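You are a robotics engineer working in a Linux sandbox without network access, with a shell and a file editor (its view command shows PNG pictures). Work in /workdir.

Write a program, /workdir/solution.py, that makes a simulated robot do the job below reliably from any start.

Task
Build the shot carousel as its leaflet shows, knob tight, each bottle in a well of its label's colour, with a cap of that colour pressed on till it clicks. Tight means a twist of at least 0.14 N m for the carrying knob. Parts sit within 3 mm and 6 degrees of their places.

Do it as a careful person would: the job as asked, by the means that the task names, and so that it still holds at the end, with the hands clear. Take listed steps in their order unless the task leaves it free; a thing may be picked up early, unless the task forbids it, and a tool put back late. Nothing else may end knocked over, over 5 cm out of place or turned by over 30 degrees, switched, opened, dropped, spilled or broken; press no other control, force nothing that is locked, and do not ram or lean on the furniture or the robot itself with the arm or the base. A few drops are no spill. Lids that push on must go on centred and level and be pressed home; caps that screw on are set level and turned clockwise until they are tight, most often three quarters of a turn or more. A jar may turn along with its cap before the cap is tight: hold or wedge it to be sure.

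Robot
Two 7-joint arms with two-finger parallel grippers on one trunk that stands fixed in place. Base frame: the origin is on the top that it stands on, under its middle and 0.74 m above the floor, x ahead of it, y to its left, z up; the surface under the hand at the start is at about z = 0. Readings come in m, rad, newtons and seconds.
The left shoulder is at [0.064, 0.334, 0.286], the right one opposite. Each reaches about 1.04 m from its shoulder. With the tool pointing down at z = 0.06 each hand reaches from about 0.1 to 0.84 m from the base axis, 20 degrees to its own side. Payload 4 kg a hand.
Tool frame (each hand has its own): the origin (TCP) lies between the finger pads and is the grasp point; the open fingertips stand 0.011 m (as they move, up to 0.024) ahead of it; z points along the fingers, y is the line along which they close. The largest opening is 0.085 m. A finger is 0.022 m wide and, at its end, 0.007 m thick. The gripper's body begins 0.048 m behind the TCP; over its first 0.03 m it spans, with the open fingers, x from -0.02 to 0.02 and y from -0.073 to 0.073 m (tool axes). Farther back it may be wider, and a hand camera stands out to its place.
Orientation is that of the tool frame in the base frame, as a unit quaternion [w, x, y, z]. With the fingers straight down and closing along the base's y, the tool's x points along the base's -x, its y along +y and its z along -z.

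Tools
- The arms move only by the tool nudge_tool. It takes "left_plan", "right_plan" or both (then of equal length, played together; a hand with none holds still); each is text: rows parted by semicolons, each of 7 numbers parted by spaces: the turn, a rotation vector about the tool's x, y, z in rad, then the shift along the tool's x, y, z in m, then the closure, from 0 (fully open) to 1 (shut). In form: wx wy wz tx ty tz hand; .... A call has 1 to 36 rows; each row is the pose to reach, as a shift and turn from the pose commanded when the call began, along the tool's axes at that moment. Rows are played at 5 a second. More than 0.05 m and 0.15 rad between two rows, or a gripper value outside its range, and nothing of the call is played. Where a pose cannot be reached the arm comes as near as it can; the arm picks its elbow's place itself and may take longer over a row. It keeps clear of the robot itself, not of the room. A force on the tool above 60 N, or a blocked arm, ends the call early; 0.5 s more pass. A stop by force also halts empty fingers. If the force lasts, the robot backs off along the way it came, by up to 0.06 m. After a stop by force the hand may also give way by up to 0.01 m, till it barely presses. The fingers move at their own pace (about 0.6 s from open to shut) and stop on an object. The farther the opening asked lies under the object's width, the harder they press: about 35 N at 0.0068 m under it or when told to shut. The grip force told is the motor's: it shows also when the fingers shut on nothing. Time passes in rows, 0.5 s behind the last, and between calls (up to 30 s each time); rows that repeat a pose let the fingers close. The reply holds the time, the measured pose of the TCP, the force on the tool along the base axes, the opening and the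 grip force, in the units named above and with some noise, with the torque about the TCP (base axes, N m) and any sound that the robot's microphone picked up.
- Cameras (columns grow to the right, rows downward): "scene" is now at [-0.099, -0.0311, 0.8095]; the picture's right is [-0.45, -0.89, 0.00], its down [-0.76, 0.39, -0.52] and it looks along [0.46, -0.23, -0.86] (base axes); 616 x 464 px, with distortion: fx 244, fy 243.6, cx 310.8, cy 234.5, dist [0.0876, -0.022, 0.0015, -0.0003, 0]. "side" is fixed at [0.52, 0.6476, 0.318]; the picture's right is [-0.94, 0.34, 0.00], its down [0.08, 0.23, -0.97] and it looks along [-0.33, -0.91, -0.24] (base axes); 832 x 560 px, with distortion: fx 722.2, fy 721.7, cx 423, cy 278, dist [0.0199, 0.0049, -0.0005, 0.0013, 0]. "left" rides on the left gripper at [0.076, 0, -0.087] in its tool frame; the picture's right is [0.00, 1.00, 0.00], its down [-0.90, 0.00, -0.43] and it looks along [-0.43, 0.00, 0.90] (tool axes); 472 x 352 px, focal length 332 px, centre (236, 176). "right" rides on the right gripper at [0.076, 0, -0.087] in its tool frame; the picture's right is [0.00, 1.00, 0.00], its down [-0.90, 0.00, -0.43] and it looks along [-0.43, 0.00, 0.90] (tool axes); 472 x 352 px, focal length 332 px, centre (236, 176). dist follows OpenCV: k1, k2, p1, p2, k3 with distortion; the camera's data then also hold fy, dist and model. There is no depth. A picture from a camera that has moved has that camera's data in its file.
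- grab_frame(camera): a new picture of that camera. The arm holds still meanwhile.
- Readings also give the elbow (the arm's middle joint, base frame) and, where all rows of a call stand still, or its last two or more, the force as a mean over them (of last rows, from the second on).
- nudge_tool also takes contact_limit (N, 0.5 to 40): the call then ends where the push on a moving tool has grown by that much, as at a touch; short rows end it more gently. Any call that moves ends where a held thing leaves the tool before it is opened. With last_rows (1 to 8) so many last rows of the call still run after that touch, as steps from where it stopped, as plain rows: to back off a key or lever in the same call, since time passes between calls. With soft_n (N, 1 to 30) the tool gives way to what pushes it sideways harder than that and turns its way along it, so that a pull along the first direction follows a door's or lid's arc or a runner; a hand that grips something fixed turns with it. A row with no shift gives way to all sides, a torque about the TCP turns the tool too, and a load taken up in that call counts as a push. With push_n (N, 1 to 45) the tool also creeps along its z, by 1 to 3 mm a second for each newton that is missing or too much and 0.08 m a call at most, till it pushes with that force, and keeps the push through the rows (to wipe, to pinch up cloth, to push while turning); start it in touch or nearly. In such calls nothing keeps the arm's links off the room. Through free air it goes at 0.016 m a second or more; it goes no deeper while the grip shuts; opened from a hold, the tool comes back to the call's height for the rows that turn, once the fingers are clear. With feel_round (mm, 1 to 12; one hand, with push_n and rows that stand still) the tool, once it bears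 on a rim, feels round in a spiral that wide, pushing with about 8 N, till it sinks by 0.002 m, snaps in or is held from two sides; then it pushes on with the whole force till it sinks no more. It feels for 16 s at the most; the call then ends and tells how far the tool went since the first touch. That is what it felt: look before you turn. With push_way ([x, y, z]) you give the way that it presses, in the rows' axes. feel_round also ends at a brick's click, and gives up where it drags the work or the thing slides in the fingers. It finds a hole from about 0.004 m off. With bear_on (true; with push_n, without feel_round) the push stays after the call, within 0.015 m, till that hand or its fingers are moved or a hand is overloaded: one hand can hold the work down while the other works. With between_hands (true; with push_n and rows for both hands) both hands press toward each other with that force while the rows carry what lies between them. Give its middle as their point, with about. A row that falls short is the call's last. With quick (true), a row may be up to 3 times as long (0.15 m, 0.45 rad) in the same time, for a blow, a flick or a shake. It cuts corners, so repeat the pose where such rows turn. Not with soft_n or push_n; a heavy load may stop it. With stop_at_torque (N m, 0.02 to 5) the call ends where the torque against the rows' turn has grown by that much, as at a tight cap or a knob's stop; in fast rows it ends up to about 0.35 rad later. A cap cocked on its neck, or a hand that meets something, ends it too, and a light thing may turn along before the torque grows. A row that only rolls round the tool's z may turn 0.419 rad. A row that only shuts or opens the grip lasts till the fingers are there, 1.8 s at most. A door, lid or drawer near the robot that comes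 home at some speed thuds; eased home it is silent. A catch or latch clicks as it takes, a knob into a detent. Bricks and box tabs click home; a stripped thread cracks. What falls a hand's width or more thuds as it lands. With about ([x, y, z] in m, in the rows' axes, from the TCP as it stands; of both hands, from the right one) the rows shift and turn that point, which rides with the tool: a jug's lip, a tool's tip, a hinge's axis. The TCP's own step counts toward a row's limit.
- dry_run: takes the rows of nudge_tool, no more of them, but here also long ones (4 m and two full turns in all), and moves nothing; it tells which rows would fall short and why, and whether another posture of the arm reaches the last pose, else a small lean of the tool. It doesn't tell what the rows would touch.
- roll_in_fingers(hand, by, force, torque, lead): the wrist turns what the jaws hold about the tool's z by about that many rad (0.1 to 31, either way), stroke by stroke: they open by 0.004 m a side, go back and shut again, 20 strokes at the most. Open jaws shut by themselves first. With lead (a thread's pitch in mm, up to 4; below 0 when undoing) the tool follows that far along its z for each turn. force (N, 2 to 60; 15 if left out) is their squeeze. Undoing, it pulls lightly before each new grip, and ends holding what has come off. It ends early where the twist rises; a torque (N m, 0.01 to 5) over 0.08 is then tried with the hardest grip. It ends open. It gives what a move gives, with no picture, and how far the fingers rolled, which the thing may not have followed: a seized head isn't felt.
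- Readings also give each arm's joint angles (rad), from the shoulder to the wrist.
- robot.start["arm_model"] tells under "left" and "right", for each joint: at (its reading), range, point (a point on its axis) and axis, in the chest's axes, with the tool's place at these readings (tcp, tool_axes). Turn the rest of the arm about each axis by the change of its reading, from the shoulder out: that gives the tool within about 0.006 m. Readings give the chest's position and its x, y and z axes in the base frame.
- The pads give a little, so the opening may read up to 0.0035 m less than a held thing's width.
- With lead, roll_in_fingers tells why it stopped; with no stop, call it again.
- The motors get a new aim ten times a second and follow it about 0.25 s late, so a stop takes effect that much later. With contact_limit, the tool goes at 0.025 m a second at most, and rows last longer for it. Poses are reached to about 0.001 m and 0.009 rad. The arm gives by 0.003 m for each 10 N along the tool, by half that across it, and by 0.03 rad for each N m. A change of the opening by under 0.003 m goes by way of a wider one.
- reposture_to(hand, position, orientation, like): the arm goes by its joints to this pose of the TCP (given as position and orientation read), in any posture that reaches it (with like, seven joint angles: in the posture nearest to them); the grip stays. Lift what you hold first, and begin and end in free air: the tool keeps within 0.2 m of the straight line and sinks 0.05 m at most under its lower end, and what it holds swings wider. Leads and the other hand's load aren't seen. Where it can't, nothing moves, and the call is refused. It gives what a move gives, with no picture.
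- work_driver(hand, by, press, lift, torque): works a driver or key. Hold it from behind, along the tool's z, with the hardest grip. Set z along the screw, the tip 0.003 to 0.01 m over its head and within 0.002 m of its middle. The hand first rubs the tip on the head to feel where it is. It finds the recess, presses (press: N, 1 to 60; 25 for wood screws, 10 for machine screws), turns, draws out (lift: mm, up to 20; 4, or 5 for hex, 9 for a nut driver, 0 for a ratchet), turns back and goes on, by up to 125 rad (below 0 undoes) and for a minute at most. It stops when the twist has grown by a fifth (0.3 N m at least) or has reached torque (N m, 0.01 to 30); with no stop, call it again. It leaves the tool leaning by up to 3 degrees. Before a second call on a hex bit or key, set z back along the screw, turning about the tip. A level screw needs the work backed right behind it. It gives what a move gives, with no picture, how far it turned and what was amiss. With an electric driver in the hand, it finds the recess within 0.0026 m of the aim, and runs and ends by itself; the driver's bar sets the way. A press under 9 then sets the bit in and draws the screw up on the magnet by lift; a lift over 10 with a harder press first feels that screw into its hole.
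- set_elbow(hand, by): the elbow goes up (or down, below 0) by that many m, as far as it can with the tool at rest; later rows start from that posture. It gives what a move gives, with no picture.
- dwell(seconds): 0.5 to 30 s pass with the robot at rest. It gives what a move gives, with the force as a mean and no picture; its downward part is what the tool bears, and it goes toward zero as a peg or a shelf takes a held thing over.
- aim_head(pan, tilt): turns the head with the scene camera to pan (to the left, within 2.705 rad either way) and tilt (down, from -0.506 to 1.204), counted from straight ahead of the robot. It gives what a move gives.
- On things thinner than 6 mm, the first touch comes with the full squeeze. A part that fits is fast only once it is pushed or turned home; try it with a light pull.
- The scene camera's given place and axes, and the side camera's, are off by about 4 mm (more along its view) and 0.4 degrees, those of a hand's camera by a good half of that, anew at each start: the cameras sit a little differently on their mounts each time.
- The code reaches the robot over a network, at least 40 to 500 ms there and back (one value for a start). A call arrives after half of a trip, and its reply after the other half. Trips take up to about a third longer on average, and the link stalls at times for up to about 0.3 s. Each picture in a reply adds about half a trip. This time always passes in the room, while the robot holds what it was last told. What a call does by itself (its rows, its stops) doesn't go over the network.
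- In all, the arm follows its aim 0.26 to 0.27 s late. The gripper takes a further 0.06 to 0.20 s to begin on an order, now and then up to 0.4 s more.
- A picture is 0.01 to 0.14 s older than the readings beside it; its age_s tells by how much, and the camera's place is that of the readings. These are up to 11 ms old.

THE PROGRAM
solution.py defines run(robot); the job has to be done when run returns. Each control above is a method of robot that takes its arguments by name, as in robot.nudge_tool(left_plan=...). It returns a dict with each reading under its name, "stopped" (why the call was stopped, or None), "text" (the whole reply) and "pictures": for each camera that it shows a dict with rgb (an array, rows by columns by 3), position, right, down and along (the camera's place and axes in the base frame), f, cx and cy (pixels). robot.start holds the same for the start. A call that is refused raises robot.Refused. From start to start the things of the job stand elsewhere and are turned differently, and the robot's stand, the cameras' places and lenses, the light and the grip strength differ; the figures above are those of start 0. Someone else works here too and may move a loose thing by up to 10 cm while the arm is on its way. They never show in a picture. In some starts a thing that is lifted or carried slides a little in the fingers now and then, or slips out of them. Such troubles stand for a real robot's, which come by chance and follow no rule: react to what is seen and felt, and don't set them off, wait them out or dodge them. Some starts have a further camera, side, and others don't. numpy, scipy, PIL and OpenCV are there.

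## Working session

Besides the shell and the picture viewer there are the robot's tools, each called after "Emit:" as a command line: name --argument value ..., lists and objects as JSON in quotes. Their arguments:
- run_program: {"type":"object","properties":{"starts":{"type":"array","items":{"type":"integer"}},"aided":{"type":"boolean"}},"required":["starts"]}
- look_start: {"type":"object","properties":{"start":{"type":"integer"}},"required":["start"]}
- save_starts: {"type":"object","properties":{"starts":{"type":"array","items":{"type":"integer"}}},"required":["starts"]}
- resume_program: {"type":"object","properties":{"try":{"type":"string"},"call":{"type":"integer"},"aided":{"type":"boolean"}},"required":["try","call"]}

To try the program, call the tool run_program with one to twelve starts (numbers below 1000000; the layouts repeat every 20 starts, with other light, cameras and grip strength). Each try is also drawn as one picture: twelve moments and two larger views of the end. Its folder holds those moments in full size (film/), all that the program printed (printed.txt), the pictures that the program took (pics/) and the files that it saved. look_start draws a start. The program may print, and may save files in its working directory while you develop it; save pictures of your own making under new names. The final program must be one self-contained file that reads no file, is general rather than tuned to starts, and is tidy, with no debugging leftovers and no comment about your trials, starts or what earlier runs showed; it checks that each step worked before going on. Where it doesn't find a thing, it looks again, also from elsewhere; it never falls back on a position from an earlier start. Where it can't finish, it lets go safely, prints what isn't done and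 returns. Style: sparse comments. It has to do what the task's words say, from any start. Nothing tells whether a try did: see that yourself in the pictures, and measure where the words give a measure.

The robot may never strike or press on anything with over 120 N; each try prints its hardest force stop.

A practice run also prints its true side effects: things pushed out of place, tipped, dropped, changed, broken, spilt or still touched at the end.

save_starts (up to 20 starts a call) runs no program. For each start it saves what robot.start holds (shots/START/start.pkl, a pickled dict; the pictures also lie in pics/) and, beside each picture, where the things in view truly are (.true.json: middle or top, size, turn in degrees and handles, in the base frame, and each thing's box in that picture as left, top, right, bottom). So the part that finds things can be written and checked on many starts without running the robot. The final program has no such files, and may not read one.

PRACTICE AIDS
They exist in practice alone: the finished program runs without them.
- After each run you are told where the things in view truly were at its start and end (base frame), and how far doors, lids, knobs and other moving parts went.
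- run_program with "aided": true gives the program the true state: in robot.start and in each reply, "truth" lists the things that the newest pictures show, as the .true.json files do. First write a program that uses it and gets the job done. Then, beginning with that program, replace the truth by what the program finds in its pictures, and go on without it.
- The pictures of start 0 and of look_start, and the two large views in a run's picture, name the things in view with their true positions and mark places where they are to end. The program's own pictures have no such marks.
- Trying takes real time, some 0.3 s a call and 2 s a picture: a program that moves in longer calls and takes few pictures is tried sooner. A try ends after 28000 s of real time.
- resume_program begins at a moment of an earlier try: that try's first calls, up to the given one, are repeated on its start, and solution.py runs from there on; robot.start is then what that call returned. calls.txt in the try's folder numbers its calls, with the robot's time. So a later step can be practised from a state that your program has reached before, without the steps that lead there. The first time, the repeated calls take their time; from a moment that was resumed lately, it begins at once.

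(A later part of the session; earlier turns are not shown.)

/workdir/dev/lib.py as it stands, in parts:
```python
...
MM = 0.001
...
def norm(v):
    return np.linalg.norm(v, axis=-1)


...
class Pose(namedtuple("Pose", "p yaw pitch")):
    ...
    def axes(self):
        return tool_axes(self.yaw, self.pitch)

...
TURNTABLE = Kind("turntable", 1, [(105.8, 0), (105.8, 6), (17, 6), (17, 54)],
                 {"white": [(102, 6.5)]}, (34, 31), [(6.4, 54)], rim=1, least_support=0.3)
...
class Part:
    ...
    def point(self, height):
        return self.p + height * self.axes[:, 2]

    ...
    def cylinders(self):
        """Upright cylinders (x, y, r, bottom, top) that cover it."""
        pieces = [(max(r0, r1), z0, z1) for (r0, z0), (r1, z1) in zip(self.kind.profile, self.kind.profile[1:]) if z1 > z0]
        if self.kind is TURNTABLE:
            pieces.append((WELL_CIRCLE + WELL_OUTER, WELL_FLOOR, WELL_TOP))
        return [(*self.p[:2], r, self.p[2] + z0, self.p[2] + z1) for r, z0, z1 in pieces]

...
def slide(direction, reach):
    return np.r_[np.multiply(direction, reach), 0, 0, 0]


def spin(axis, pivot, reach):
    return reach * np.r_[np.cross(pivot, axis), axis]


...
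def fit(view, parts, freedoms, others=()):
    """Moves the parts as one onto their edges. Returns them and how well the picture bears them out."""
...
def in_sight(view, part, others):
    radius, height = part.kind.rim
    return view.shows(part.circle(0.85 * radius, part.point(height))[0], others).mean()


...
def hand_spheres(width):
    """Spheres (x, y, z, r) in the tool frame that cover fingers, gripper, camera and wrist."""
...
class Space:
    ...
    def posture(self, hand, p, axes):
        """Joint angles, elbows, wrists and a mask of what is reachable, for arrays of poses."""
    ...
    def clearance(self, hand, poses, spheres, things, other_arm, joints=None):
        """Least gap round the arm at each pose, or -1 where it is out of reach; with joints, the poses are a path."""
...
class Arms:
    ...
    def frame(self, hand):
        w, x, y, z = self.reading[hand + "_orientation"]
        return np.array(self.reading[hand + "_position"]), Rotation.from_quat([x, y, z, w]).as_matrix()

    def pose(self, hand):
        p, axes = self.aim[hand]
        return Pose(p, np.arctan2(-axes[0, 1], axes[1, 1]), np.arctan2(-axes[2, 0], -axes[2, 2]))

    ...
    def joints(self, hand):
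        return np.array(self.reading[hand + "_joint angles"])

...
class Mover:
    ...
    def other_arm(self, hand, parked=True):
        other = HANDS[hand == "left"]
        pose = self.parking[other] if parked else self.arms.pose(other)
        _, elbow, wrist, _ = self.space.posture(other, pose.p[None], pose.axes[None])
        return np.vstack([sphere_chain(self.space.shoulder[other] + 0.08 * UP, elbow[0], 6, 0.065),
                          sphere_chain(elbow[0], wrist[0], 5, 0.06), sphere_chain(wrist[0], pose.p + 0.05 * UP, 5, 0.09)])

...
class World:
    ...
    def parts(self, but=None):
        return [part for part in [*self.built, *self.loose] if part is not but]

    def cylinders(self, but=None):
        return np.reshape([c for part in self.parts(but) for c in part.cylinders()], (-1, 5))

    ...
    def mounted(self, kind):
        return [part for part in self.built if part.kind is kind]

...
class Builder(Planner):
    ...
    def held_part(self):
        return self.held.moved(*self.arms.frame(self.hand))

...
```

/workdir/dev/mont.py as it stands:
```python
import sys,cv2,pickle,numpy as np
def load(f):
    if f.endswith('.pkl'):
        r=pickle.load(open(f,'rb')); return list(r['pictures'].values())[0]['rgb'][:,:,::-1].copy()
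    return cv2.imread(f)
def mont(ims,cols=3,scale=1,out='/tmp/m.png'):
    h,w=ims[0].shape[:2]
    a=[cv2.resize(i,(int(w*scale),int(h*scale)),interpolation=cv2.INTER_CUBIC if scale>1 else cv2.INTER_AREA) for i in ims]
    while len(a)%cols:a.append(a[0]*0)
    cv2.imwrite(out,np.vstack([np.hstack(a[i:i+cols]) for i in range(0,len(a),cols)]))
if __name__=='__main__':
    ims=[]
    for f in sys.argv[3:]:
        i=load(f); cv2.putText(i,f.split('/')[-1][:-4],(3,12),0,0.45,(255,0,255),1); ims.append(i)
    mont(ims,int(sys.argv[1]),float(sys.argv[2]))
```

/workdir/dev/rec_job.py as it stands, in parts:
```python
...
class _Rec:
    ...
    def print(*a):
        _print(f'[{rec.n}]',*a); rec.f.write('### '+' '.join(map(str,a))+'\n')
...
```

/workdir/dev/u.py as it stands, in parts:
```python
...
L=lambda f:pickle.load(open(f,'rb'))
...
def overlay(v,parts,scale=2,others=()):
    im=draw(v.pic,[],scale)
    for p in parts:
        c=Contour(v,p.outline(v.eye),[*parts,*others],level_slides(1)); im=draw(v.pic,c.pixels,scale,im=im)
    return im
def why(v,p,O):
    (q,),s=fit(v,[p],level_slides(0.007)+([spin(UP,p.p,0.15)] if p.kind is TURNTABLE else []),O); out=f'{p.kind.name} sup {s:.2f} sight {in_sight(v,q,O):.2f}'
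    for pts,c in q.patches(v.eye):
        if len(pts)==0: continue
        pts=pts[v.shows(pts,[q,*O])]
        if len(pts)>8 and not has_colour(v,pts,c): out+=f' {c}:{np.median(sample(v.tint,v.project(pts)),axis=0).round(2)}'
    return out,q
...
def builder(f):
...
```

```bash
cd /workdir && cat > dev/lg <<'EOF'
#!/bin/bash
awk -v a=$2 -v b=$3 '{if($1!="###")n=$1} n>=a && n<=b' /workdir/runs/$1/log.txt | sed 's/fetch\///; s/stopped in row \([0-9]*\) ([a-z]* hand)/STOP\1/; s/the force on the tool changed by as much as was asked/touch/' | cut -c1-${4:-200}
EOF
chmod +x dev/lg; cat > /tmp/a.py <<'EOF'
from u import *
for d in ('014_start2','015_start20','015_start23','015_start26','015_start27','015_start28'):
    F=sorted(glob.glob(f'runs/{d}/g*.pkl')); i=[k for k,f in enumerate(F) if (L(f)['state']['held'] or [0])[0]=='knob'][-1]
    for f in F[i:i+2]:
        b=builder(f); h=b.hand; q=b.arms.pose(h)
        e=b.space.posture(h,q.p[None],q.axes[None])[1][0]
        print(d,h,b.arms.joints(h),int(1000*norm(e-b.arms.reading[h+'_elbow'])))
EOF
dev/py /tmp/a.py; grep -h " tighten_knob t" runs/015_start2{0,3,6,8}/log.txt | cut -c1-150; dev/lg 015_start23 284 297; grep -h -A3 roll_in runs/006_start2/printed.txt | head; grep -o "rolled[^.]*\.[^.]*\." runs/00*/printed.txt | head -5
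```

```text
014_start2 left [ 0.14   0.435 -0.853  1.895  0.386  0.99   1.976] 110
014_start2 left [-0.122  0.447 -1.269  1.744  0.45   1.276  2.253] 151
015_start20 left [ 1.36   0.543  0.059  1.389 -0.035  1.204  1.841] 2
015_start20 left [ 1.028  0.55  -0.494  1.307  0.241  1.328  0.565] 69
015_start23 left [ 0.281  0.382 -0.593  1.873  0.26   0.963  2.154] 73
015_start23 left [ 0.07   0.307 -0.824  1.737  0.223  1.194  0.988] 78
015_start26 right [ 0.38   0.689 -1.049  1.646  0.634  1.19   1.559] 171
015_start26 right [ 1.41   0.384  0.553  1.56  -0.194  1.244 -0.785] 54
015_start27 right [ 1.052  0.213  0.178  1.902 -0.045  1.03  -2.683] 7
015_start27 right [ 1.686  1.412  2.222  2.018 -1.105  2.051 -3.063] 483
015_start28 right [ 1.391  0.675  1.066  1.621 -0.628  1.218 -2.026] 160
015_start28 right [ 0.995  0.412  0.367  1.477 -0.155  1.279 -1.216] 36
170 tighten_knob t357 l [182.9, -168.4, 182.4] F[-0.6, -0.7, -0.6] Tz-0.03 w52.1  
171 tighten_knob t418 l [183.1, -168.4, 180.3] F[-0.2, -1.0, -0.4] Tz0.01 w52.8  
172 tighten_knob t486 l [182.5, -168.1, 178.3] F[-0.1, -0.3, 0.4] Tz0.0 w51.6  the twist at the wrist rose to the torque asked for
175 tighten_knob t491 l [182.5, -168.2, 178.1] F[0.0, 0.5, -0.7] Tz-0.01 w34.8  stopped in row 3 (left hand): the torque grew by the amount asked
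228 tighten_knob t488 l [343.8, 77.0, 182.1] F[0.0, 0.2, -0.2] Tz0.0 w51.0  
229 tighten_knob t550 l [344.1, 77.4, 179.4] F[0.8, -0.2, -0.3] Tz-0.01 w51.0  
230 tighten_knob t618 l [344.0, 78.1, 177.2] F[-0.5, -0.2, -0.2] Tz0.03 w51.0  the twist at the wrist rose to the torque asked for
233 tighten_knob t623 l [344.0, 78.1, 177.2] F[0.4, 0.0, 1.0] Tz-0.14 w34.8  stopped in row 3 (left hand): the torque grew by the amount asked
181 tighten_knob t362 r [298.4, 50.6, 182.1] F[0.2, 0.1, 0.2] Tz0.01 w51.6  
182 tighten_knob t431 r [299.5, 50.8, 178.9] F[-0.4, -0.4, -0.4] Tz-0.04 w52.0  
183 tighten_knob t486 r [298.5, 50.7, 177.3] F[-0.4, -0.2, -0.3] Tz0.03 w51.0  the twist at the wrist rose to the torque asked for
186 tighten_knob t491 r [298.5, 50.7, 177.4] F[-1.4, -0.3, 1.1] Tz-0.13 w35.0  stopped in row 3 (right hand): the torque grew by the amount asked
293 tighten_knob t685 r [399.8, -9.8, 182.8] F[0.3, -0.1, -0.6] Tz0.02 w51.2  
294 tighten_knob t748 r [400.1, -10.2, 180.9] F[0.9, 0.5, 0.1] Tz0.03 w51.7  
295 tighten_knob t817 r [399.4, -9.3, 179.8] F[0.0, 0.0, 0.0] Tz0.01 w51.7  the twist at the wrist rose to the torque asked for
298 tighten_knob t822 r [399.4, -9.3, 179.9] F[0.6, 0.0, 0.1] Tz-0.05 w35.0  stopped in row 3 (right hand): the torque grew by the amount asked
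285 hover/carry/travel t718 r [374.6, 128.3, 223.3] F[0.1, -0.5, -1.7] Tz-0.01 w22.4  
286 hover/carry/travel/move t719 r [375.0, 129.0, 224.0] F[-0.4, -0.6, -1.1] Tz0.02 w22.4  
288 hover/look_at_held/picture PIC held=('ginger bottle', [-1.3, 0.0, 91.0], 0.01)
289 insert t723 r [373.8, 128.7, 149.4] F[0.4, -0.7, -1.6] Tz-0.02 w22.4  
290 insert/settle/move t724 r [374.9, 129.8, 149.8] F[0.0, 0.7, -1.3] Tz0.0 w22.4  
291 insert/settle/move t725 r [377.1, 129.8, 151.7] F[0.0, 0.5, -0.4] Tz0.0 w22.4  
292 insert/settle/move t726 r [377.1, 131.0, 151.1] F[0.6, 0.7, -0.2] Tz0.02 w22.4  
293 insert/settle/move t727 r [377.2, 129.9, 151.7] F[0.1, 0.8, -0.6] Tz-0.01 w22.4  
294 insert/settle/move t728 r [377.0, 129.9, 151.4] F[0.9, 0.0, -0.8] Tz-0.02 w22.4  
295 insert/lower/move t730 r [375.9, 129.5, 134.4] F[0.1, -0.3, 0.8] Tz0.0 w22.4  STOP7: touch
297 insert/look_at_held/picture PIC held=('ginger bottle', [-1.3, 0.0, 91.0], 0.01)
```

```bash
cd /workdir && cat > /tmp/a.py <<'EOF'
from u import *
ims=[]
for n in (288,297,309):
    b=builder(f'runs/015_start23/g{n:04d}.pkl'); h=b.hand
    print(b.arms.joints(h),b.arms.pose(h),b.arms.frame(h)[1][2],b.arms.reading[h+'_elbow'],b.arms.reading[h+'_wrist_torque'],b.world.built[0].p)
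    ims.append(overlay(b.view,b.world.built+[b.held_part()]))
    print(b.space.clearance(h,[b.arms.pose(h)],hand_spheres(0.0224),b.world.cylinders(),b.other_arm(h)))
mont(ims[:2],2)
EOF
dev/py /tmp/a.py; dev/lg 015_start23 74 125 150 | grep -v settle
```

```text
[ 0.756  0.707 -0.429  1.164  0.281  1.347 -2.73 ] Pose(p=array([0.375 , 0.1289, 0.224 ]), yaw=np.float64(1.572137761876039), pitch=np.float64(-0.01695502845254368)) [ 0.017   0.0085 -0.9998] [0.2605, -0.1452, 0.6102] [0.04, 0.01, -0.02] [0.3477 0.0737 0.    ]
[0.0331]
[ 0.756  0.794 -0.407  1.304  0.321  1.127 -2.766] Pose(p=array([0.376 , 0.1296, 0.1344]), yaw=np.float64(1.5735599609237136), pitch=np.float64(-0.018377227500218227)) [ 0.0184  0.0071 -0.9998] [0.2801, -0.1286, 0.5812] [-0.02, 0.0, 0.04] [0.347  0.0733 0.    ]
[0.0182]
[ 0.801  0.766 -0.309  1.34   0.239  1.073 -2.669] Pose(p=array([0.3742, 0.1292, 0.1318]), yaw=np.float64(1.6146676499141672), pitch=np.float64(6.207678890823988e-05)) [-0.0001  0.0028 -1.    ] [0.2649, -0.1246, 0.5898] [0.16, 0.04, 0.01] [0.347  0.0733 0.    ]
[0.0146]
74 take_stock/view_of/picture PIC held=None
76 pick/travel t132 l [475.0, 184.8, 112.0] F[-0.1, -0.2, 0.2] Tz-0.05 w71.4  
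78 pick/picture PIC held=None
79 pick/move t140 l [476.0, 185.6, 23.2] F[0.2, 0.5, -0.2] Tz-0.03 w71.4  
80 pick/grip t141 l [475.9, 185.6, 23.2] F[-0.7, -0.1, 0.2] Tz-0.01 w54.1  
81 pick/move t144 l [476.3, 184.7, 134.6] F[-0.8, -0.3, -0.4] Tz0.0 w47.8  STOP7: the held thing left the tool
### Trying again: the bearing ring is not in the fingers.
83 find_carousel/view_of/travel t149 l [347.9, 69.3, 324.7] F[-0.7, 0.1, 0.2] Tz0.03 w47.8  
85 find_carousel/view_of/picture PIC held=None
87 pick/travel t155 l [470.9, 192.3, 111.8] F[-0.3, -0.3, -0.4] Tz0.01 w71.7  
89 pick/picture PIC held=None
90 pick/move t162 l [470.0, 191.4, 23.1] F[0.2, 0.5, 0.4] Tz-0.02 w71.7  
91 pick/grip t164 l [470.0, 191.4, 23.1] F[-0.2, -0.4, -0.9] Tz-0.01 w54.0  
92 pick/move t167 l [468.7, 192.0, 133.5] F[0.0, -0.5, -0.3] Tz0.0 w47.8  STOP7: the held thing left the tool
### Trying again: the bearing ring is not in the fingers.
94 find_carousel/view_of/travel t170 l [351.4, 71.0, 325.5] F[0.3, 0.6, 0.2] Tz0.02 w47.8  
96 find_carousel/view_of/picture PIC held=None
98 search/view_of/travel t175 l [468.7, 190.4, 294.4] F[0.4, -0.3, 0.5] Tz-0.02 w47.8  
100 search/view_of/picture PIC held=None
102 pick/travel t181 l [468.5, 193.0, 112.8] F[0.3, -0.6, 0.1] Tz-0.03 w71.5  
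104 pick/picture PIC held=None
105 pick/move t188 l [466.7, 192.7, 22.2] F[-0.8, -0.6, 0.0] Tz-0.02 w71.5  
106 pick/grip t190 l [466.7, 192.8, 22.4] F[-0.1, -0.3, 0.5] Tz0.0 w54.7  
107 pick/move t192 l [467.8, 192.1, 132.9] F[0.0, 0.7, -0.9] Tz0.0 w54.0  
109 hover/carry/travel t195 l [350.2, 69.3, 207.7] F[0.9, -0.8, 0.2] Tz0.0 w54.0  
111 hover/look_at_held/picture PIC held=('bearing ring', [-0.5, 0.0, 22.4], 0.001)
112 insert t199 l [349.0, 70.6, 177.7] F[-0.1, 0.0, -0.7] Tz0.01 w54.0  
117 insert/lower/move t208 l [349.3, 69.6, 103.8] F[0.4, -0.1, 0.0] Tz-0.01 w54.0  
118 release/grip t209 l [349.2, 69.7, 103.7] F[0.6, 0.0, 0.2] Tz-0.01 w65.1  
119 withdraw/move t211 l [348.7, 69.2, 194.2] F[0.6, -0.3, 0.5] Tz0.01 w65.1  
121 confirm/picture PIC held=None
123 move_aside/pick/travel t216 l [358.7, -56.5, 138.4] F[-0.2, 0.1, 0.4] Tz-0.02 w44.3  
125 move_aside/pick/picture PIC held=None
```

View /tmp/m.png

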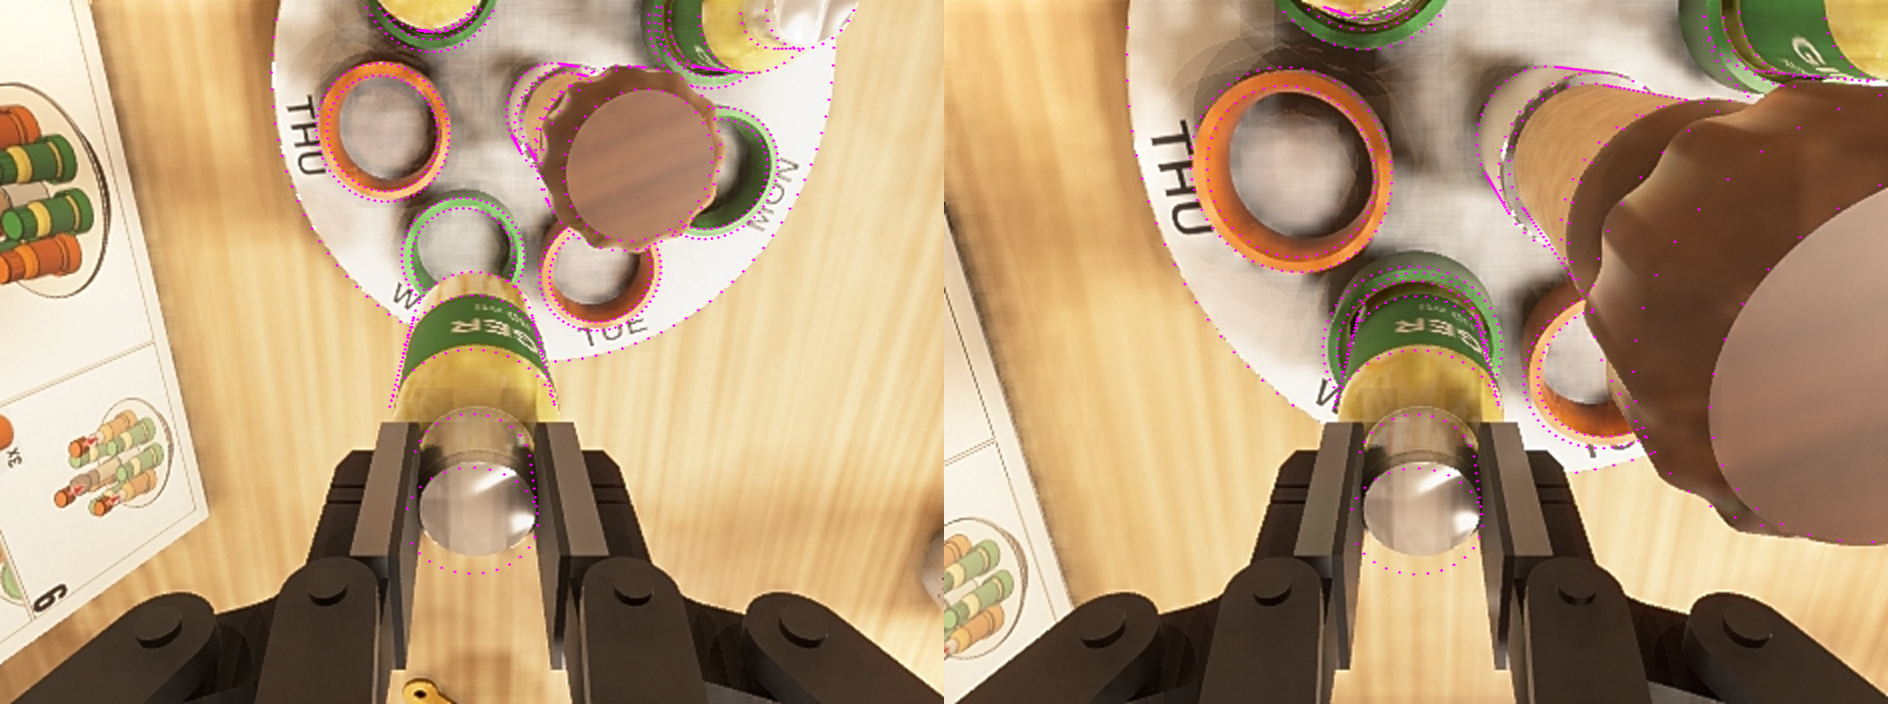

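```bash
cd /workdir && cat > /tmp/a.py <<'EOF'
from u import *
for f in sorted(glob.glob('runs/01[45]_start*/g*.pkl')):
    if not L(f)['state']['held']: continue
    b=builder(f); view=b.view
    part, (p, axes) = b.held_part(), view.tool
    _, unmoved = fit(view, [part], [slide(axis, 0.5 * MM) for axis in axes.T])
    o=f'{f[9:-4]} {part.kind.name[:8]:8} {unmoved:.2f}'; show=unmoved<0.45
    for fr in ([slide(axes[:, 0], 0.005), slide(axes[:, 2], 0.01), spin(axes[:, 1], p + 0.015 * axes[:, 2], 0.2)],[slide(axes[:, 0], 0.004), slide(axes[:, 2], 0.012)]):
        (q,), s = fit(view, [part], fr)
        (q,), s = fit(view, [q], [slide(axis, 0.5 * MM) for axis in axes.T])
        g=part.kind.grip_height+.008; d=(q.point(g)-part.point(g))@axes*1000
        o+=f' | {s:.2f} {d.round(1)} {(q.axes[:,2]-part.axes[:,2])@axes[:,0]:.3f}'; show|=norm(d)>2.5 and s>unmoved
    if show: print(o)
EOF
dev/py /tmp/a.py
```

```text
start1/g0108 ginger b 0.55 | 0.56 [ 1.3 -0.2 -3.9] 0.004 | 0.55 [-0.4 -0.1  0.4] 0.000
start2/g0087 bearing  0.55 | 0.62 [-2.  -0.3  2.6] 0.015 | 0.62 [-1.7 -0.3  2.1] 0.000
start2/g0109 turntabl 0.43 | 0.44 [-0.6 -0.3  1.4] 0.004 | 0.44 [-0.7 -0.3  1.5] 0.000
start2/g0130 sleeve   0.44 | 0.49 [-0.9 -0.2  0.6] 0.010 | 0.46 [-1.2 -0.2  1.1] 0.000
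start2/g0147 knob     0.37 | 0.40 [-1.2 -0.3  2.3] -0.002 | 0.40 [-1.2 -0.3  2.2] 0.000
start2/g0151 knob     0.36 | 0.44 [-1.1 -0.2  2.2] 0.007 | 0.43 [-1.2 -0.2  2.3] 0.000
start2/g0338 turmeric 0.53 | 0.54 [-1.3 -0.5  2.6] -0.009 | 0.54 [-0.6 -0.5  1.8] 0.000
start2/g0378 turmeric 0.54 | 0.54 [-1.5 -0.6  2.3] -0.008 | 0.54 [-1.  -0.5  1.7] 0.000
start20/g0167 knob     0.43 | 0.44 [-0.  -0.1  0.9] -0.000 | 0.44 [ 0.  -0.1  0.9] 0.000
start20/g0235 ginger b 0.45 | 0.52 [ 3.  -0.4 -5.8] 0.026 | 0.50 [ 1.6 -0.5 -2.5] 0.000
start23/g0148 knob     0.44 | 0.32 [ 3.3  0.2 -3.3] 0.100 | 0.44 [0.1 0.8 0.1] 0.000
start23/g0164 turntabl 0.29 | 0.28 [0.2 0.4 0.3] 0.004 | 0.29 [0.  0.4 0.3] 0.000
start23/g0168 turntabl 0.28 | 0.27 [ 0.4  0.4 -0.1] 0.005 | 0.27 [ 0.2  0.5 -0.1] 0.000
start23/g0217 knob     0.40 | 0.32 [ 3.4  0.2 -2.4] 0.080 | 0.39 [ 1.1  0.7 -0.4] 0.000
start23/g0225 knob     0.41 | 0.31 [ 3.   0.  -2.8] 0.059 | 0.38 [ 1.1  0.6 -1.2] 0.000
start23/g0288 ginger b 0.47 | 0.50 [-2.5  0.5  7.3] -0.004 | 0.51 [-2.3  0.7  7.1] 0.000
start23/g0297 ginger b 0.43 | 0.45 [-2.5  0.3  7.1] -0.024 | 0.44 [-1.1  0.6  5.5] 0.000
start23/g0301 ginger b 0.39 | 0.45 [-0.1  1.   1.6] -0.020 | 0.40 [ 3.5  0.5 -4.8] 0.000
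start23/g0305 ginger b 0.37 | 0.38 [ 1.7  0.2 -4.9] -0.094 | 0.38 [-0.4  0.8  2.9] 0.000
start23/g0309 ginger b 0.43 | 0.43 [ 2.2  0.2 -4.3] -0.002 | 0.44 [ 2.4  0.2 -4.6] 0.000
start23/g0316 ginger b 0.38 | 0.57 [-2.1 -0.3  5.9] 0.028 | 0.47 [-3.8 -0.3  7.7] 0.000
start23/g0390 turmeric 0.41 | 0.46 [-3.3  0.8  1.2] -0.016 | 0.47 [-2.3  0.6  0.1] 0.000
start23/g0539 orange c 0.40 | 0.34 [-1.3  0.2  0.9] 0.016 | 0.34 [-1.1  0.2  0.6] 0.000
start23/g0565 orange c 0.20 | 0.56 [-2.   0.4 -1.2] -0.067 | 0.50 [-1.4  0.4 -1.3] 0.000
start23/g0570 orange c 0.37 | 0.56 [ 1.9 -0.4  0.3] -0.002 | 0.57 [ 1.9 -0.4  0.3] 0.000
start26/g0134 turntabl 0.40 | 0.39 [-0.9 -1.   0.9] 0.005 | 0.39 [-0.3 -0.9 -0.5] 0.000
start26/g0171 knob     0.41 | 0.32 [ 3.3 -0.7 -2.6] 0.011 | 0.31 [ 3.6 -0.7 -2.8] 0.000
start26/g0178 knob     0.43 | 0.21 [ 0.3 -0.2  8.5] 0.156 | 0.25 [ 1.7 -0.3 -0.5] 0.000
start26/g0289 turmeric 0.52 | 0.55 [ 1.5 -0.2 -4.3] 0.004 | 0.53 [ 0.2 -0.1 -1.3] 0.000
start27/g0117 turntabl 0.44 | 0.46 [-1.2  0.6  0.8] -0.001 | 0.45 [-1.2  0.6  0.8] 0.000
start27/g0138 sleeve   0.38 | 0.34 [ 2.3 -0.1 -4.4] -0.071 | 0.46 [-4.  -1.   1.9] 0.000
start27/g0146 sleeve   0.35 | 0.31 [ 6.1  0.1 -8.1] -0.115 | 0.41 [-4.5 -1.2  2.2] 0.000
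start27/g0163 knob     0.44 | 0.40 [ 0.5  0.7 -0. ] 0.033 | 0.40 [ 0.5  0.7 -0.2] 0.000
start27/g0257 ginger b 0.33 | 0.51 [-3.3 -0.6  1.8] -0.002 | 0.51 [-3.2 -0.6  1.7] 0.000
start27/g0302 turmeric 0.45 | 0.47 [-0.7  1.   1.1] -0.010 | 0.46 [0.2 1.  0. ] 0.000
start27/g0423 green ca 0.55 | 0.57 [-2.1 -0.2  2.8] -0.055 | 0.53 [-0.9 -0.5  2.1] 0.000
start28/g0105 orange c 0.37 | 0.57 [ 0.5 -0.9 -1.4] -0.078 | 0.38 [-0.1 -0.2  0.1] 0.000
start28/g0140 turntabl 0.16 | 0.20 [1.1 0.1 5.5] 0.035 | 0.20 [0.  0.  8.6] 0.000
start28/g0145 turntabl 0.26 | 0.31 [-1.4  0.4  1.6] 0.031 | 0.24 [-3.7  0.2  5.2] 0.000
start28/g0149 turntabl 0.05 | 0.08 [-5.   0.1 -9.7] 0.196 | 0.05 [-1.7 -0.   2. ] 0.000
start28/g0153 turntabl 0.05 | 0.08 [-5.2  0.  -4.9] 0.192 | 0.07 [-3.4 -0.3 -9.2] 0.000
start28/g0157 turntabl 0.06 | 0.08 [-4.6  0.2 -4.3] 0.136 | 0.07 [  2.4  -0.1 -11.2] 0.000
start28/g0164 turntabl 0.04 | 0.09 [-5.1 -0.1 -7. ] 0.190 | 0.07 [ -3.1  -0.1 -10.7] 0.000
start28/g0185 ginger b 0.48 | 0.48 [-0.1  0.1 -0.5] -0.008 | 0.51 [ 1.3 -0.  -3.4] 0.000
start28/g0219 orange c 0.25 | 0.59 [-2.2  0.8 -0.3] -0.067 | 0.59 [-2.7  0.8  1.2] 0.000
start28/g0235 turntabl 0.44 | 0.43 [-0.9 -0.3 -0. ] -0.001 | 0.43 [-0.9 -0.4 -0. ] 0.000
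start28/g0240 turntabl 0.39 | 0.40 [-0.4 -0.2  0.1] 0.008 | 0.39 [-0.5 -0.2  0. ] 0.000
start28/g0258 sleeve   0.21 | 0.42 [-0.6  0.  10.3] -0.003 | 0.43 [-0.5  0.  10.2] 0.000
start28/g0265 sleeve   0.43 | 0.46 [ 1.2 -0.2 -1.2] 0.028 | 0.42 [-0.  -0.2  0.1] 0.000
start28/g0286 knob     0.43 | 0.43 [-0.1 -0.4  0.9] -0.002 | 0.44 [-0.1 -0.4  0.8] 0.000
start28/g0290 knob     0.42 | 0.42 [-0.5 -0.4  0.5] -0.005 | 0.42 [-0.5 -0.4  0.4] 0.000
start28/g0333 ginger b 0.52 | 0.52 [ 0.5 -0.2 -4.7] -0.000 | 0.52 [ 0.5 -0.2 -4.7] 0.000
start28/g0370 ginger b 0.33 | 0.55 [ 0.6 -0.3  2.8] -0.015 | 0.55 [ 1.9 -0.4  1.1] 0.000
```

```bash
cd /workdir && dev/lg 015_start28 111 170 150 | grep -v settle; cat > /tmp/a.py <<'EOF'
from u import *
ims=[]
for n in (113,121,131,140,145,149):
  try:
    b=builder(f'runs/015_start28/g{n:04d}.pkl'); h=b.hand
    ims.append(overlay(b.view,b.world.parts()+([b.held_part()] if b.held else []),1.3))
  except Exception as e: print(n,e)
mont(ims,3)
EOF
dev/py /tmp/a.py
```

```text
111 pick/travel t222 r [279.2, 285.9, 143.6] F[0.2, 0.1, 0.2] Tz-0.01 w50.2  
113 pick/picture PIC held=None
114 pick/move t229 r [281.1, 286.2, 53.1] F[-0.4, -0.1, 0.4] Tz0.04 w50.2  
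116 pick/grip t231 r [280.2, 286.1, 53.9] F[0.4, 0.5, -0.3] Tz-0.06 w26.5  
117 pick/grip t232 r [280.2, 286.1, 53.9] F[0.3, 0.7, -0.1] Tz-0.01 w42.4  
### Trying again: the fingers did not close on the turntable.
118 recover/withdraw/move t234 r [279.4, 286.9, 144.3] F[0.1, -0.3, 0.3] Tz0.0 w42.4  
120 find_carousel/view_of/travel t238 r [343.1, 50.7, 325.0] F[1.0, 0.7, -0.5] Tz-0.02 w42.4  
121 find_carousel/view_of/straighten/reposture t242 r [342.6, 50.1, 325.6] F[0.0, -0.4, -0.1] Tz0.02 w42.4  
123 find_carousel/view_of/picture PIC held=None
125 search/view_of/travel t247 r [279.0, 287.0, 294.6] F[0.1, 0.6, -0.5] Tz-0.03 w42.4  
127 search/view_of/picture PIC held=None
129 pick/travel t253 r [212.2, 315.9, 144.4] F[-0.2, 0.5, -0.1] Tz0.03 w50.4  
131 pick/picture PIC held=None
132 pick/move t261 r [211.8, 315.7, 54.5] F[0.0, -0.4, -0.3] Tz-0.02 w50.4  
135 pick/grip t265 r [210.9, 315.0, 55.1] F[0.0, 0.3, 0.2] Tz0.03 w33.2  
136 pick/move t267 r [211.7, 315.4, 164.4] F[-0.2, -0.3, -2.8] Tz0.0 w32.1  
138 hover/carry/travel t273 r [339.9, 49.7, 240.0] F[0.4, 0.9, -4.1] Tz0.0 w32.1  
140 hover/look_at_held/picture PIC held=('turntable', [-0.0, 0.0, 55.1], 0.001)
141 insert t276 r [339.6, 49.9, 211.5] F[0.0, 0.3, 1.0] Tz-0.02 w32.1  
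143 insert/lower/move t279 r [339.0, 49.5, 204.0] F[0.3, 0.9, -2.7] Tz-0.02 w32.1  STOP4: touch
145 insert/look_at_held/picture PIC held=('turntable', [-0.0, 0.0, 55.1], 0.001)
146 insert/press t290 r [324.9, 52.0, 148.0] F[-3.3, 0.0, 1.5] Tz-0.11 w32.1  
147 insert/lower/move t292 r [324.0, 51.1, 132.4] F[-3.0, -0.1, -1.6] Tz-0.17 w32.1  STOP6: touch
149 insert/look_at_held/picture PIC held=('turntable', [-0.0, 0.0, 55.1], 0.001)
150 insert/press t311 r [325.3, 55.0, 126.4] F[-6.9, -0.8, 7.9] Tz-0.32 w32.1  
151 insert/lower/move t313 r [324.9, 55.0, 126.4] F[-5.6, 0.1, 1.9] Tz-0.31 w32.1  STOP3: touch
153 insert/look_at_held/picture PIC held=('turntable', [-0.0, 0.0, 55.1], 0.001)
154 insert/press t332 r [328.6, 48.2, 126.6] F[-2.1, 0.6, 6.9] Tz-0.19 w32.1  
155 insert/lower/move t333 r [328.5, 48.0, 126.6] F[-0.9, 0.9, 0.6] Tz-0.09 w32.1  STOP3: touch
157 insert/look_at_held/picture PIC held=('turntable', [-0.0, 0.0, 55.1], 0.001)
158 insert/press t348 r [332.5, 39.6, 125.1] F[1.5, 0.2, 7.7] Tz-0.09 w32.1  
### Trying again: the turntable does not go down to its place.
159 recover/move t351 r [331.0, 39.4, 235.9] F[0.5, 0.3, -3.5] Tz0.04 w32.1  
161 recover/set_down/carry/travel t354 r [258.1, 276.0, 158.9] F[0.2, -0.5, -3.0] Tz0.01 w32.1  
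162 set_down/carry/travel/move t355 r [259.9, 275.2, 165.5] F[-0.3, 0.0, -3.3] Tz-0.02 w32.1  
164 recover/set_down/look_at_held/picture PIC held=('turntable', [-0.0, 0.0, 55.1], 0.001)
165 recover/set_down/move t360 r [255.6, 274.6, 64.5] F[0.1, -0.2, -2.2] Tz0.02 w32.1  
166 recover/set_down/lower/move t362 r [255.7, 275.0, 51.8] F[0.1, 0.2, -3.3] Tz-0.02 w32.1  STOP6: touch
167 recover/set_down/release/grip t363 r [255.7, 275.0, 52.0] F[0.4, -0.9, -0.1] Tz0.0 w43.8  
168 recover/set_down/withdraw/move t365 r [273.1, 276.2, 140.5] F[0.1, 0.3, 0.5] Tz0.01 w43.8  
170 find_carousel/view_of/travel t368 r [342.7, 50.4, 324.5] F[0.4, -0.7, -0.6] Tz0.01 w43.8  
121 [Errno 2] No such file or directory: 'runs/015_start28/g0121.pkl'
```

View /tmp/m.png

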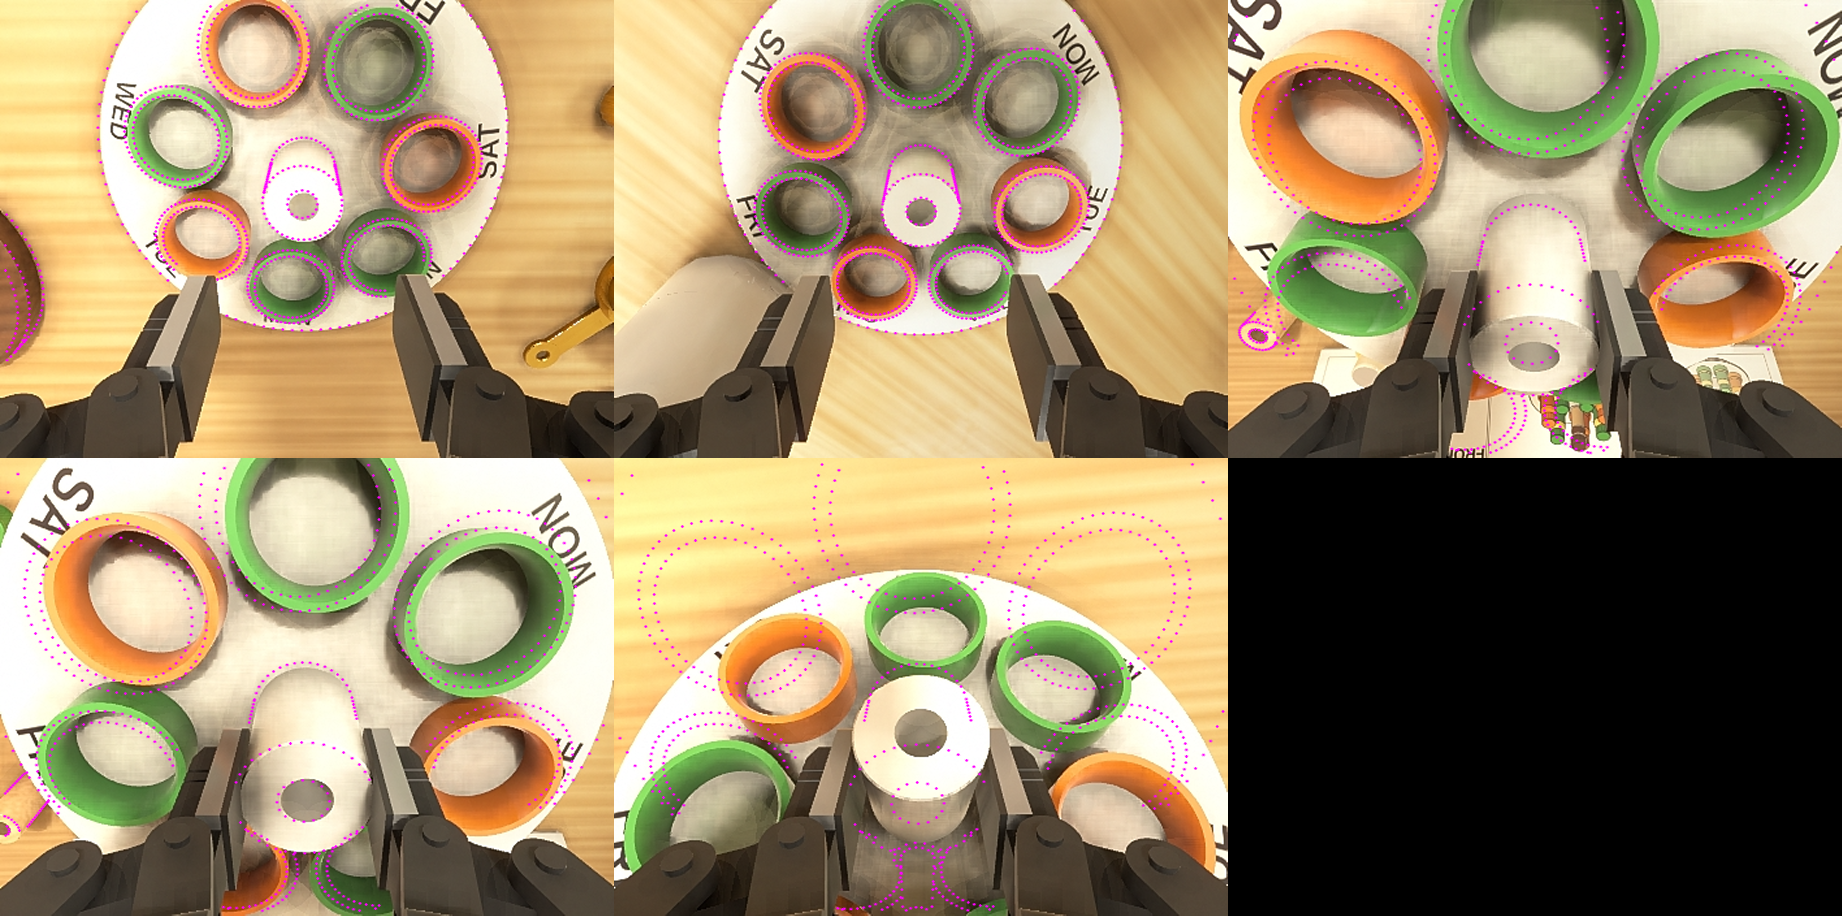

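```bash
cd /workdir && cat > /tmp/a.py <<'EOF'
from u import *
ims=[]
for s,n in ((23,565),(27,447),(26,575),(20,511),(28,560)):
    F=[f for f in sorted(glob.glob(f'runs/015_start{s}/g*.pkl')) if int(f[-8:-4])>=n][:3]
    for f in F:
        b=builder(f); w=b.world; T=w.mounted(TURNTABLE)[0]; held=[b.held_part()] if b.held else []
        print(f[9:],L(f)['state']['where'],why(b.view,T,w.parts(T)+held)[0],T.p,round(in_sight(b.view,T,held),2))
        if f==F[0]: ims.append(overlay(b.view,w.built+held,1.3))
mont(ims,3)
EOF
dev/py /tmp/a.py; grep -E "pick/grip|release|###" runs/015_start26/log.txt | cut -c1-110 | sed -n 11,32p
```

```text
start23/g0565.pkl 565 hover/look_at_held/picture turntable sup 0.33 sight 0.52 green well:[-0.52 -0.12 -0.01] [0.3436 0.0781 0.032 ] 0.73
start23/g0570.pkl 570 recover/set_down/look_at_held/picture turntable sup 0.00 sight 0.00 [0.3436 0.0781 0.032 ] 0.0
start23/g0578.pkl 578 find_carousel/view_of/picture turntable sup 0.34 sight 0.74 white:[-0.06  0.04 -0.05] green well:[-0.65 -0.13 -0.  ] [0.3436 0.0781 0.032 ] 1.0
start27/g0447.pkl 447 hover/look_at_held/picture turntable sup 0.32 sight 0.30 green well:[-0.87 -0.   -0.17] green well:[-0.79 -0.11 -0.08] [ 0.2769 -0.0451  0.032 ] 0.75
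start27/g0452.pkl 452 recover/set_down/look_at_held/picture turntable sup 0.00 sight 0.00 [ 0.2769 -0.0451  0.032 ] 0.0
start27/g0460.pkl 460 find_carousel/view_of/picture turntable sup 0.31 sight 0.63 green well:[-0.71 -0.04 -0.07] green well:[-0.79 -0.01 -0.06] [ 0.2769 -0.0451  0.032 ] 1.0
start26/g0578.pkl 578 find_carousel/view_of/picture turntable sup 0.00 sight 0.00 [0.2874 0.0614 0.032 ] 1.0
start26/g0584.pkl 584 <genexpr>/survey/view_of/picture turntable sup 0.00 sight 0.00 [0.2874 0.0614 0.032 ] 1.0
start26/g0588.pkl 588 <genexpr>/survey/view_of/picture turntable sup 0.00 sight 0.00 [0.2874 0.0614 0.032 ] 1.0
start20/g0515.pkl 515 find_carousel/view_of/picture turntable sup 0.14 sight 0.92 white:[-0.  0.  0.] green well:[-0.12  0.01 -0.26] green well:[-0.35  0.   -0.23] green well:[ 0.09 -0.05 -0.08] orange well:[ 0.18  0.01 -0.32] green well:[ 0.18  0.   -0.3 ] [ 0.1776 -0.1713  0.032 ] 1.0
start20/g0519.pkl 519 <genexpr>/survey/view_of/picture turntable sup 0.24 sight 0.00 white:[-0.68  0.09  0.17] [ 0.1776 -0.1713  0.032 ] 0.0
start20/g0523.pkl 523 <genexpr>/survey/view_of/picture turntable sup 0.24 sight 0.35 white:[-0.12  0.04  0.  ] green well:[-0.16  0.02 -0.23] [ 0.1776 -0.1713  0.032 ] 0.35
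start28/g0563.pkl 563 find_carousel/view_of/picture turntable sup 0.33 sight 0.56 green well:[-0.73  0.06 -0.15] [ 0.4011 -0.0143  0.032 ] 1.0
start28/g0569.pkl 569 <genexpr>/survey/view_of/picture turntable sup 0.34 sight 0.27 [ 0.4011 -0.0143  0.032 ] 0.24
start28/g0573.pkl 573 <genexpr>/survey/view_of/picture turntable sup 0.00 sight 0.00 [ 0.4011 -0.0143  0.032 ] 0.0
205 release/grip t521 r [239.8, 64.2, 127.8] F[-0.1, 0.4, 0.7] Tz0.01 w32.5  
215 fetch/pick/grip t538 r [491.5, -52.3, 90.1] F[-0.5, -0.3, -0.2] Tz0.04 w22.9  
225 release/grip t552 r [345.9, 7.4, 126.9] F[0.4, 0.1, -0.2] Tz-0.01 w32.8  
234 fetch/pick/grip t567 r [366.1, -189.9, 91.5] F[0.0, 0.0, -0.2] Tz0.01 w22.9  
247 release/grip t585 r [329.5, 102.9, 128.5] F[0.9, -0.2, -0.4] Tz0.01 w32.5  
261 fetch/pick/grip t611 l [249.5, -191.5, 91.7] F[-0.1, 0.6, 0.8] Tz-0.01 w23.0  
273 release/grip t628 l [245.3, 14.3, 129.4] F[-0.4, 0.5, -0.5] Tz0.01 w32.9  
284 fetch/pick/grip t644 l [410.6, -121.6, 90.1] F[-0.8, 0.2, 3.9] Tz0.0 w22.0  
296 release/grip t661 l [293.3, -13.0, 128.1] F[0.2, 0.1, 0.3] Tz-0.03 w33.2  
308 fetch/pick/grip t685 r [596.7, -260.2, 91.6] F[-0.7, 0.1, -0.4] Tz0.0 w22.8  
320 release/grip t703 r [361.1, 58.2, 128.5] F[-0.4, 0.2, 0.5] Tz-0.03 w32.8  
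### Trying again: the turmeric bottle is not where it was.
### Trying again: no loose turmeric bottle was found.
### Trying again: the carousel was not found.
### Trying again: the carousel was not found.
### Stopping: the carousel was not found.
### Not done: 1 x turmeric bottle not in place; 4 x green cap not in place; 3 x orange cap not in place.
```

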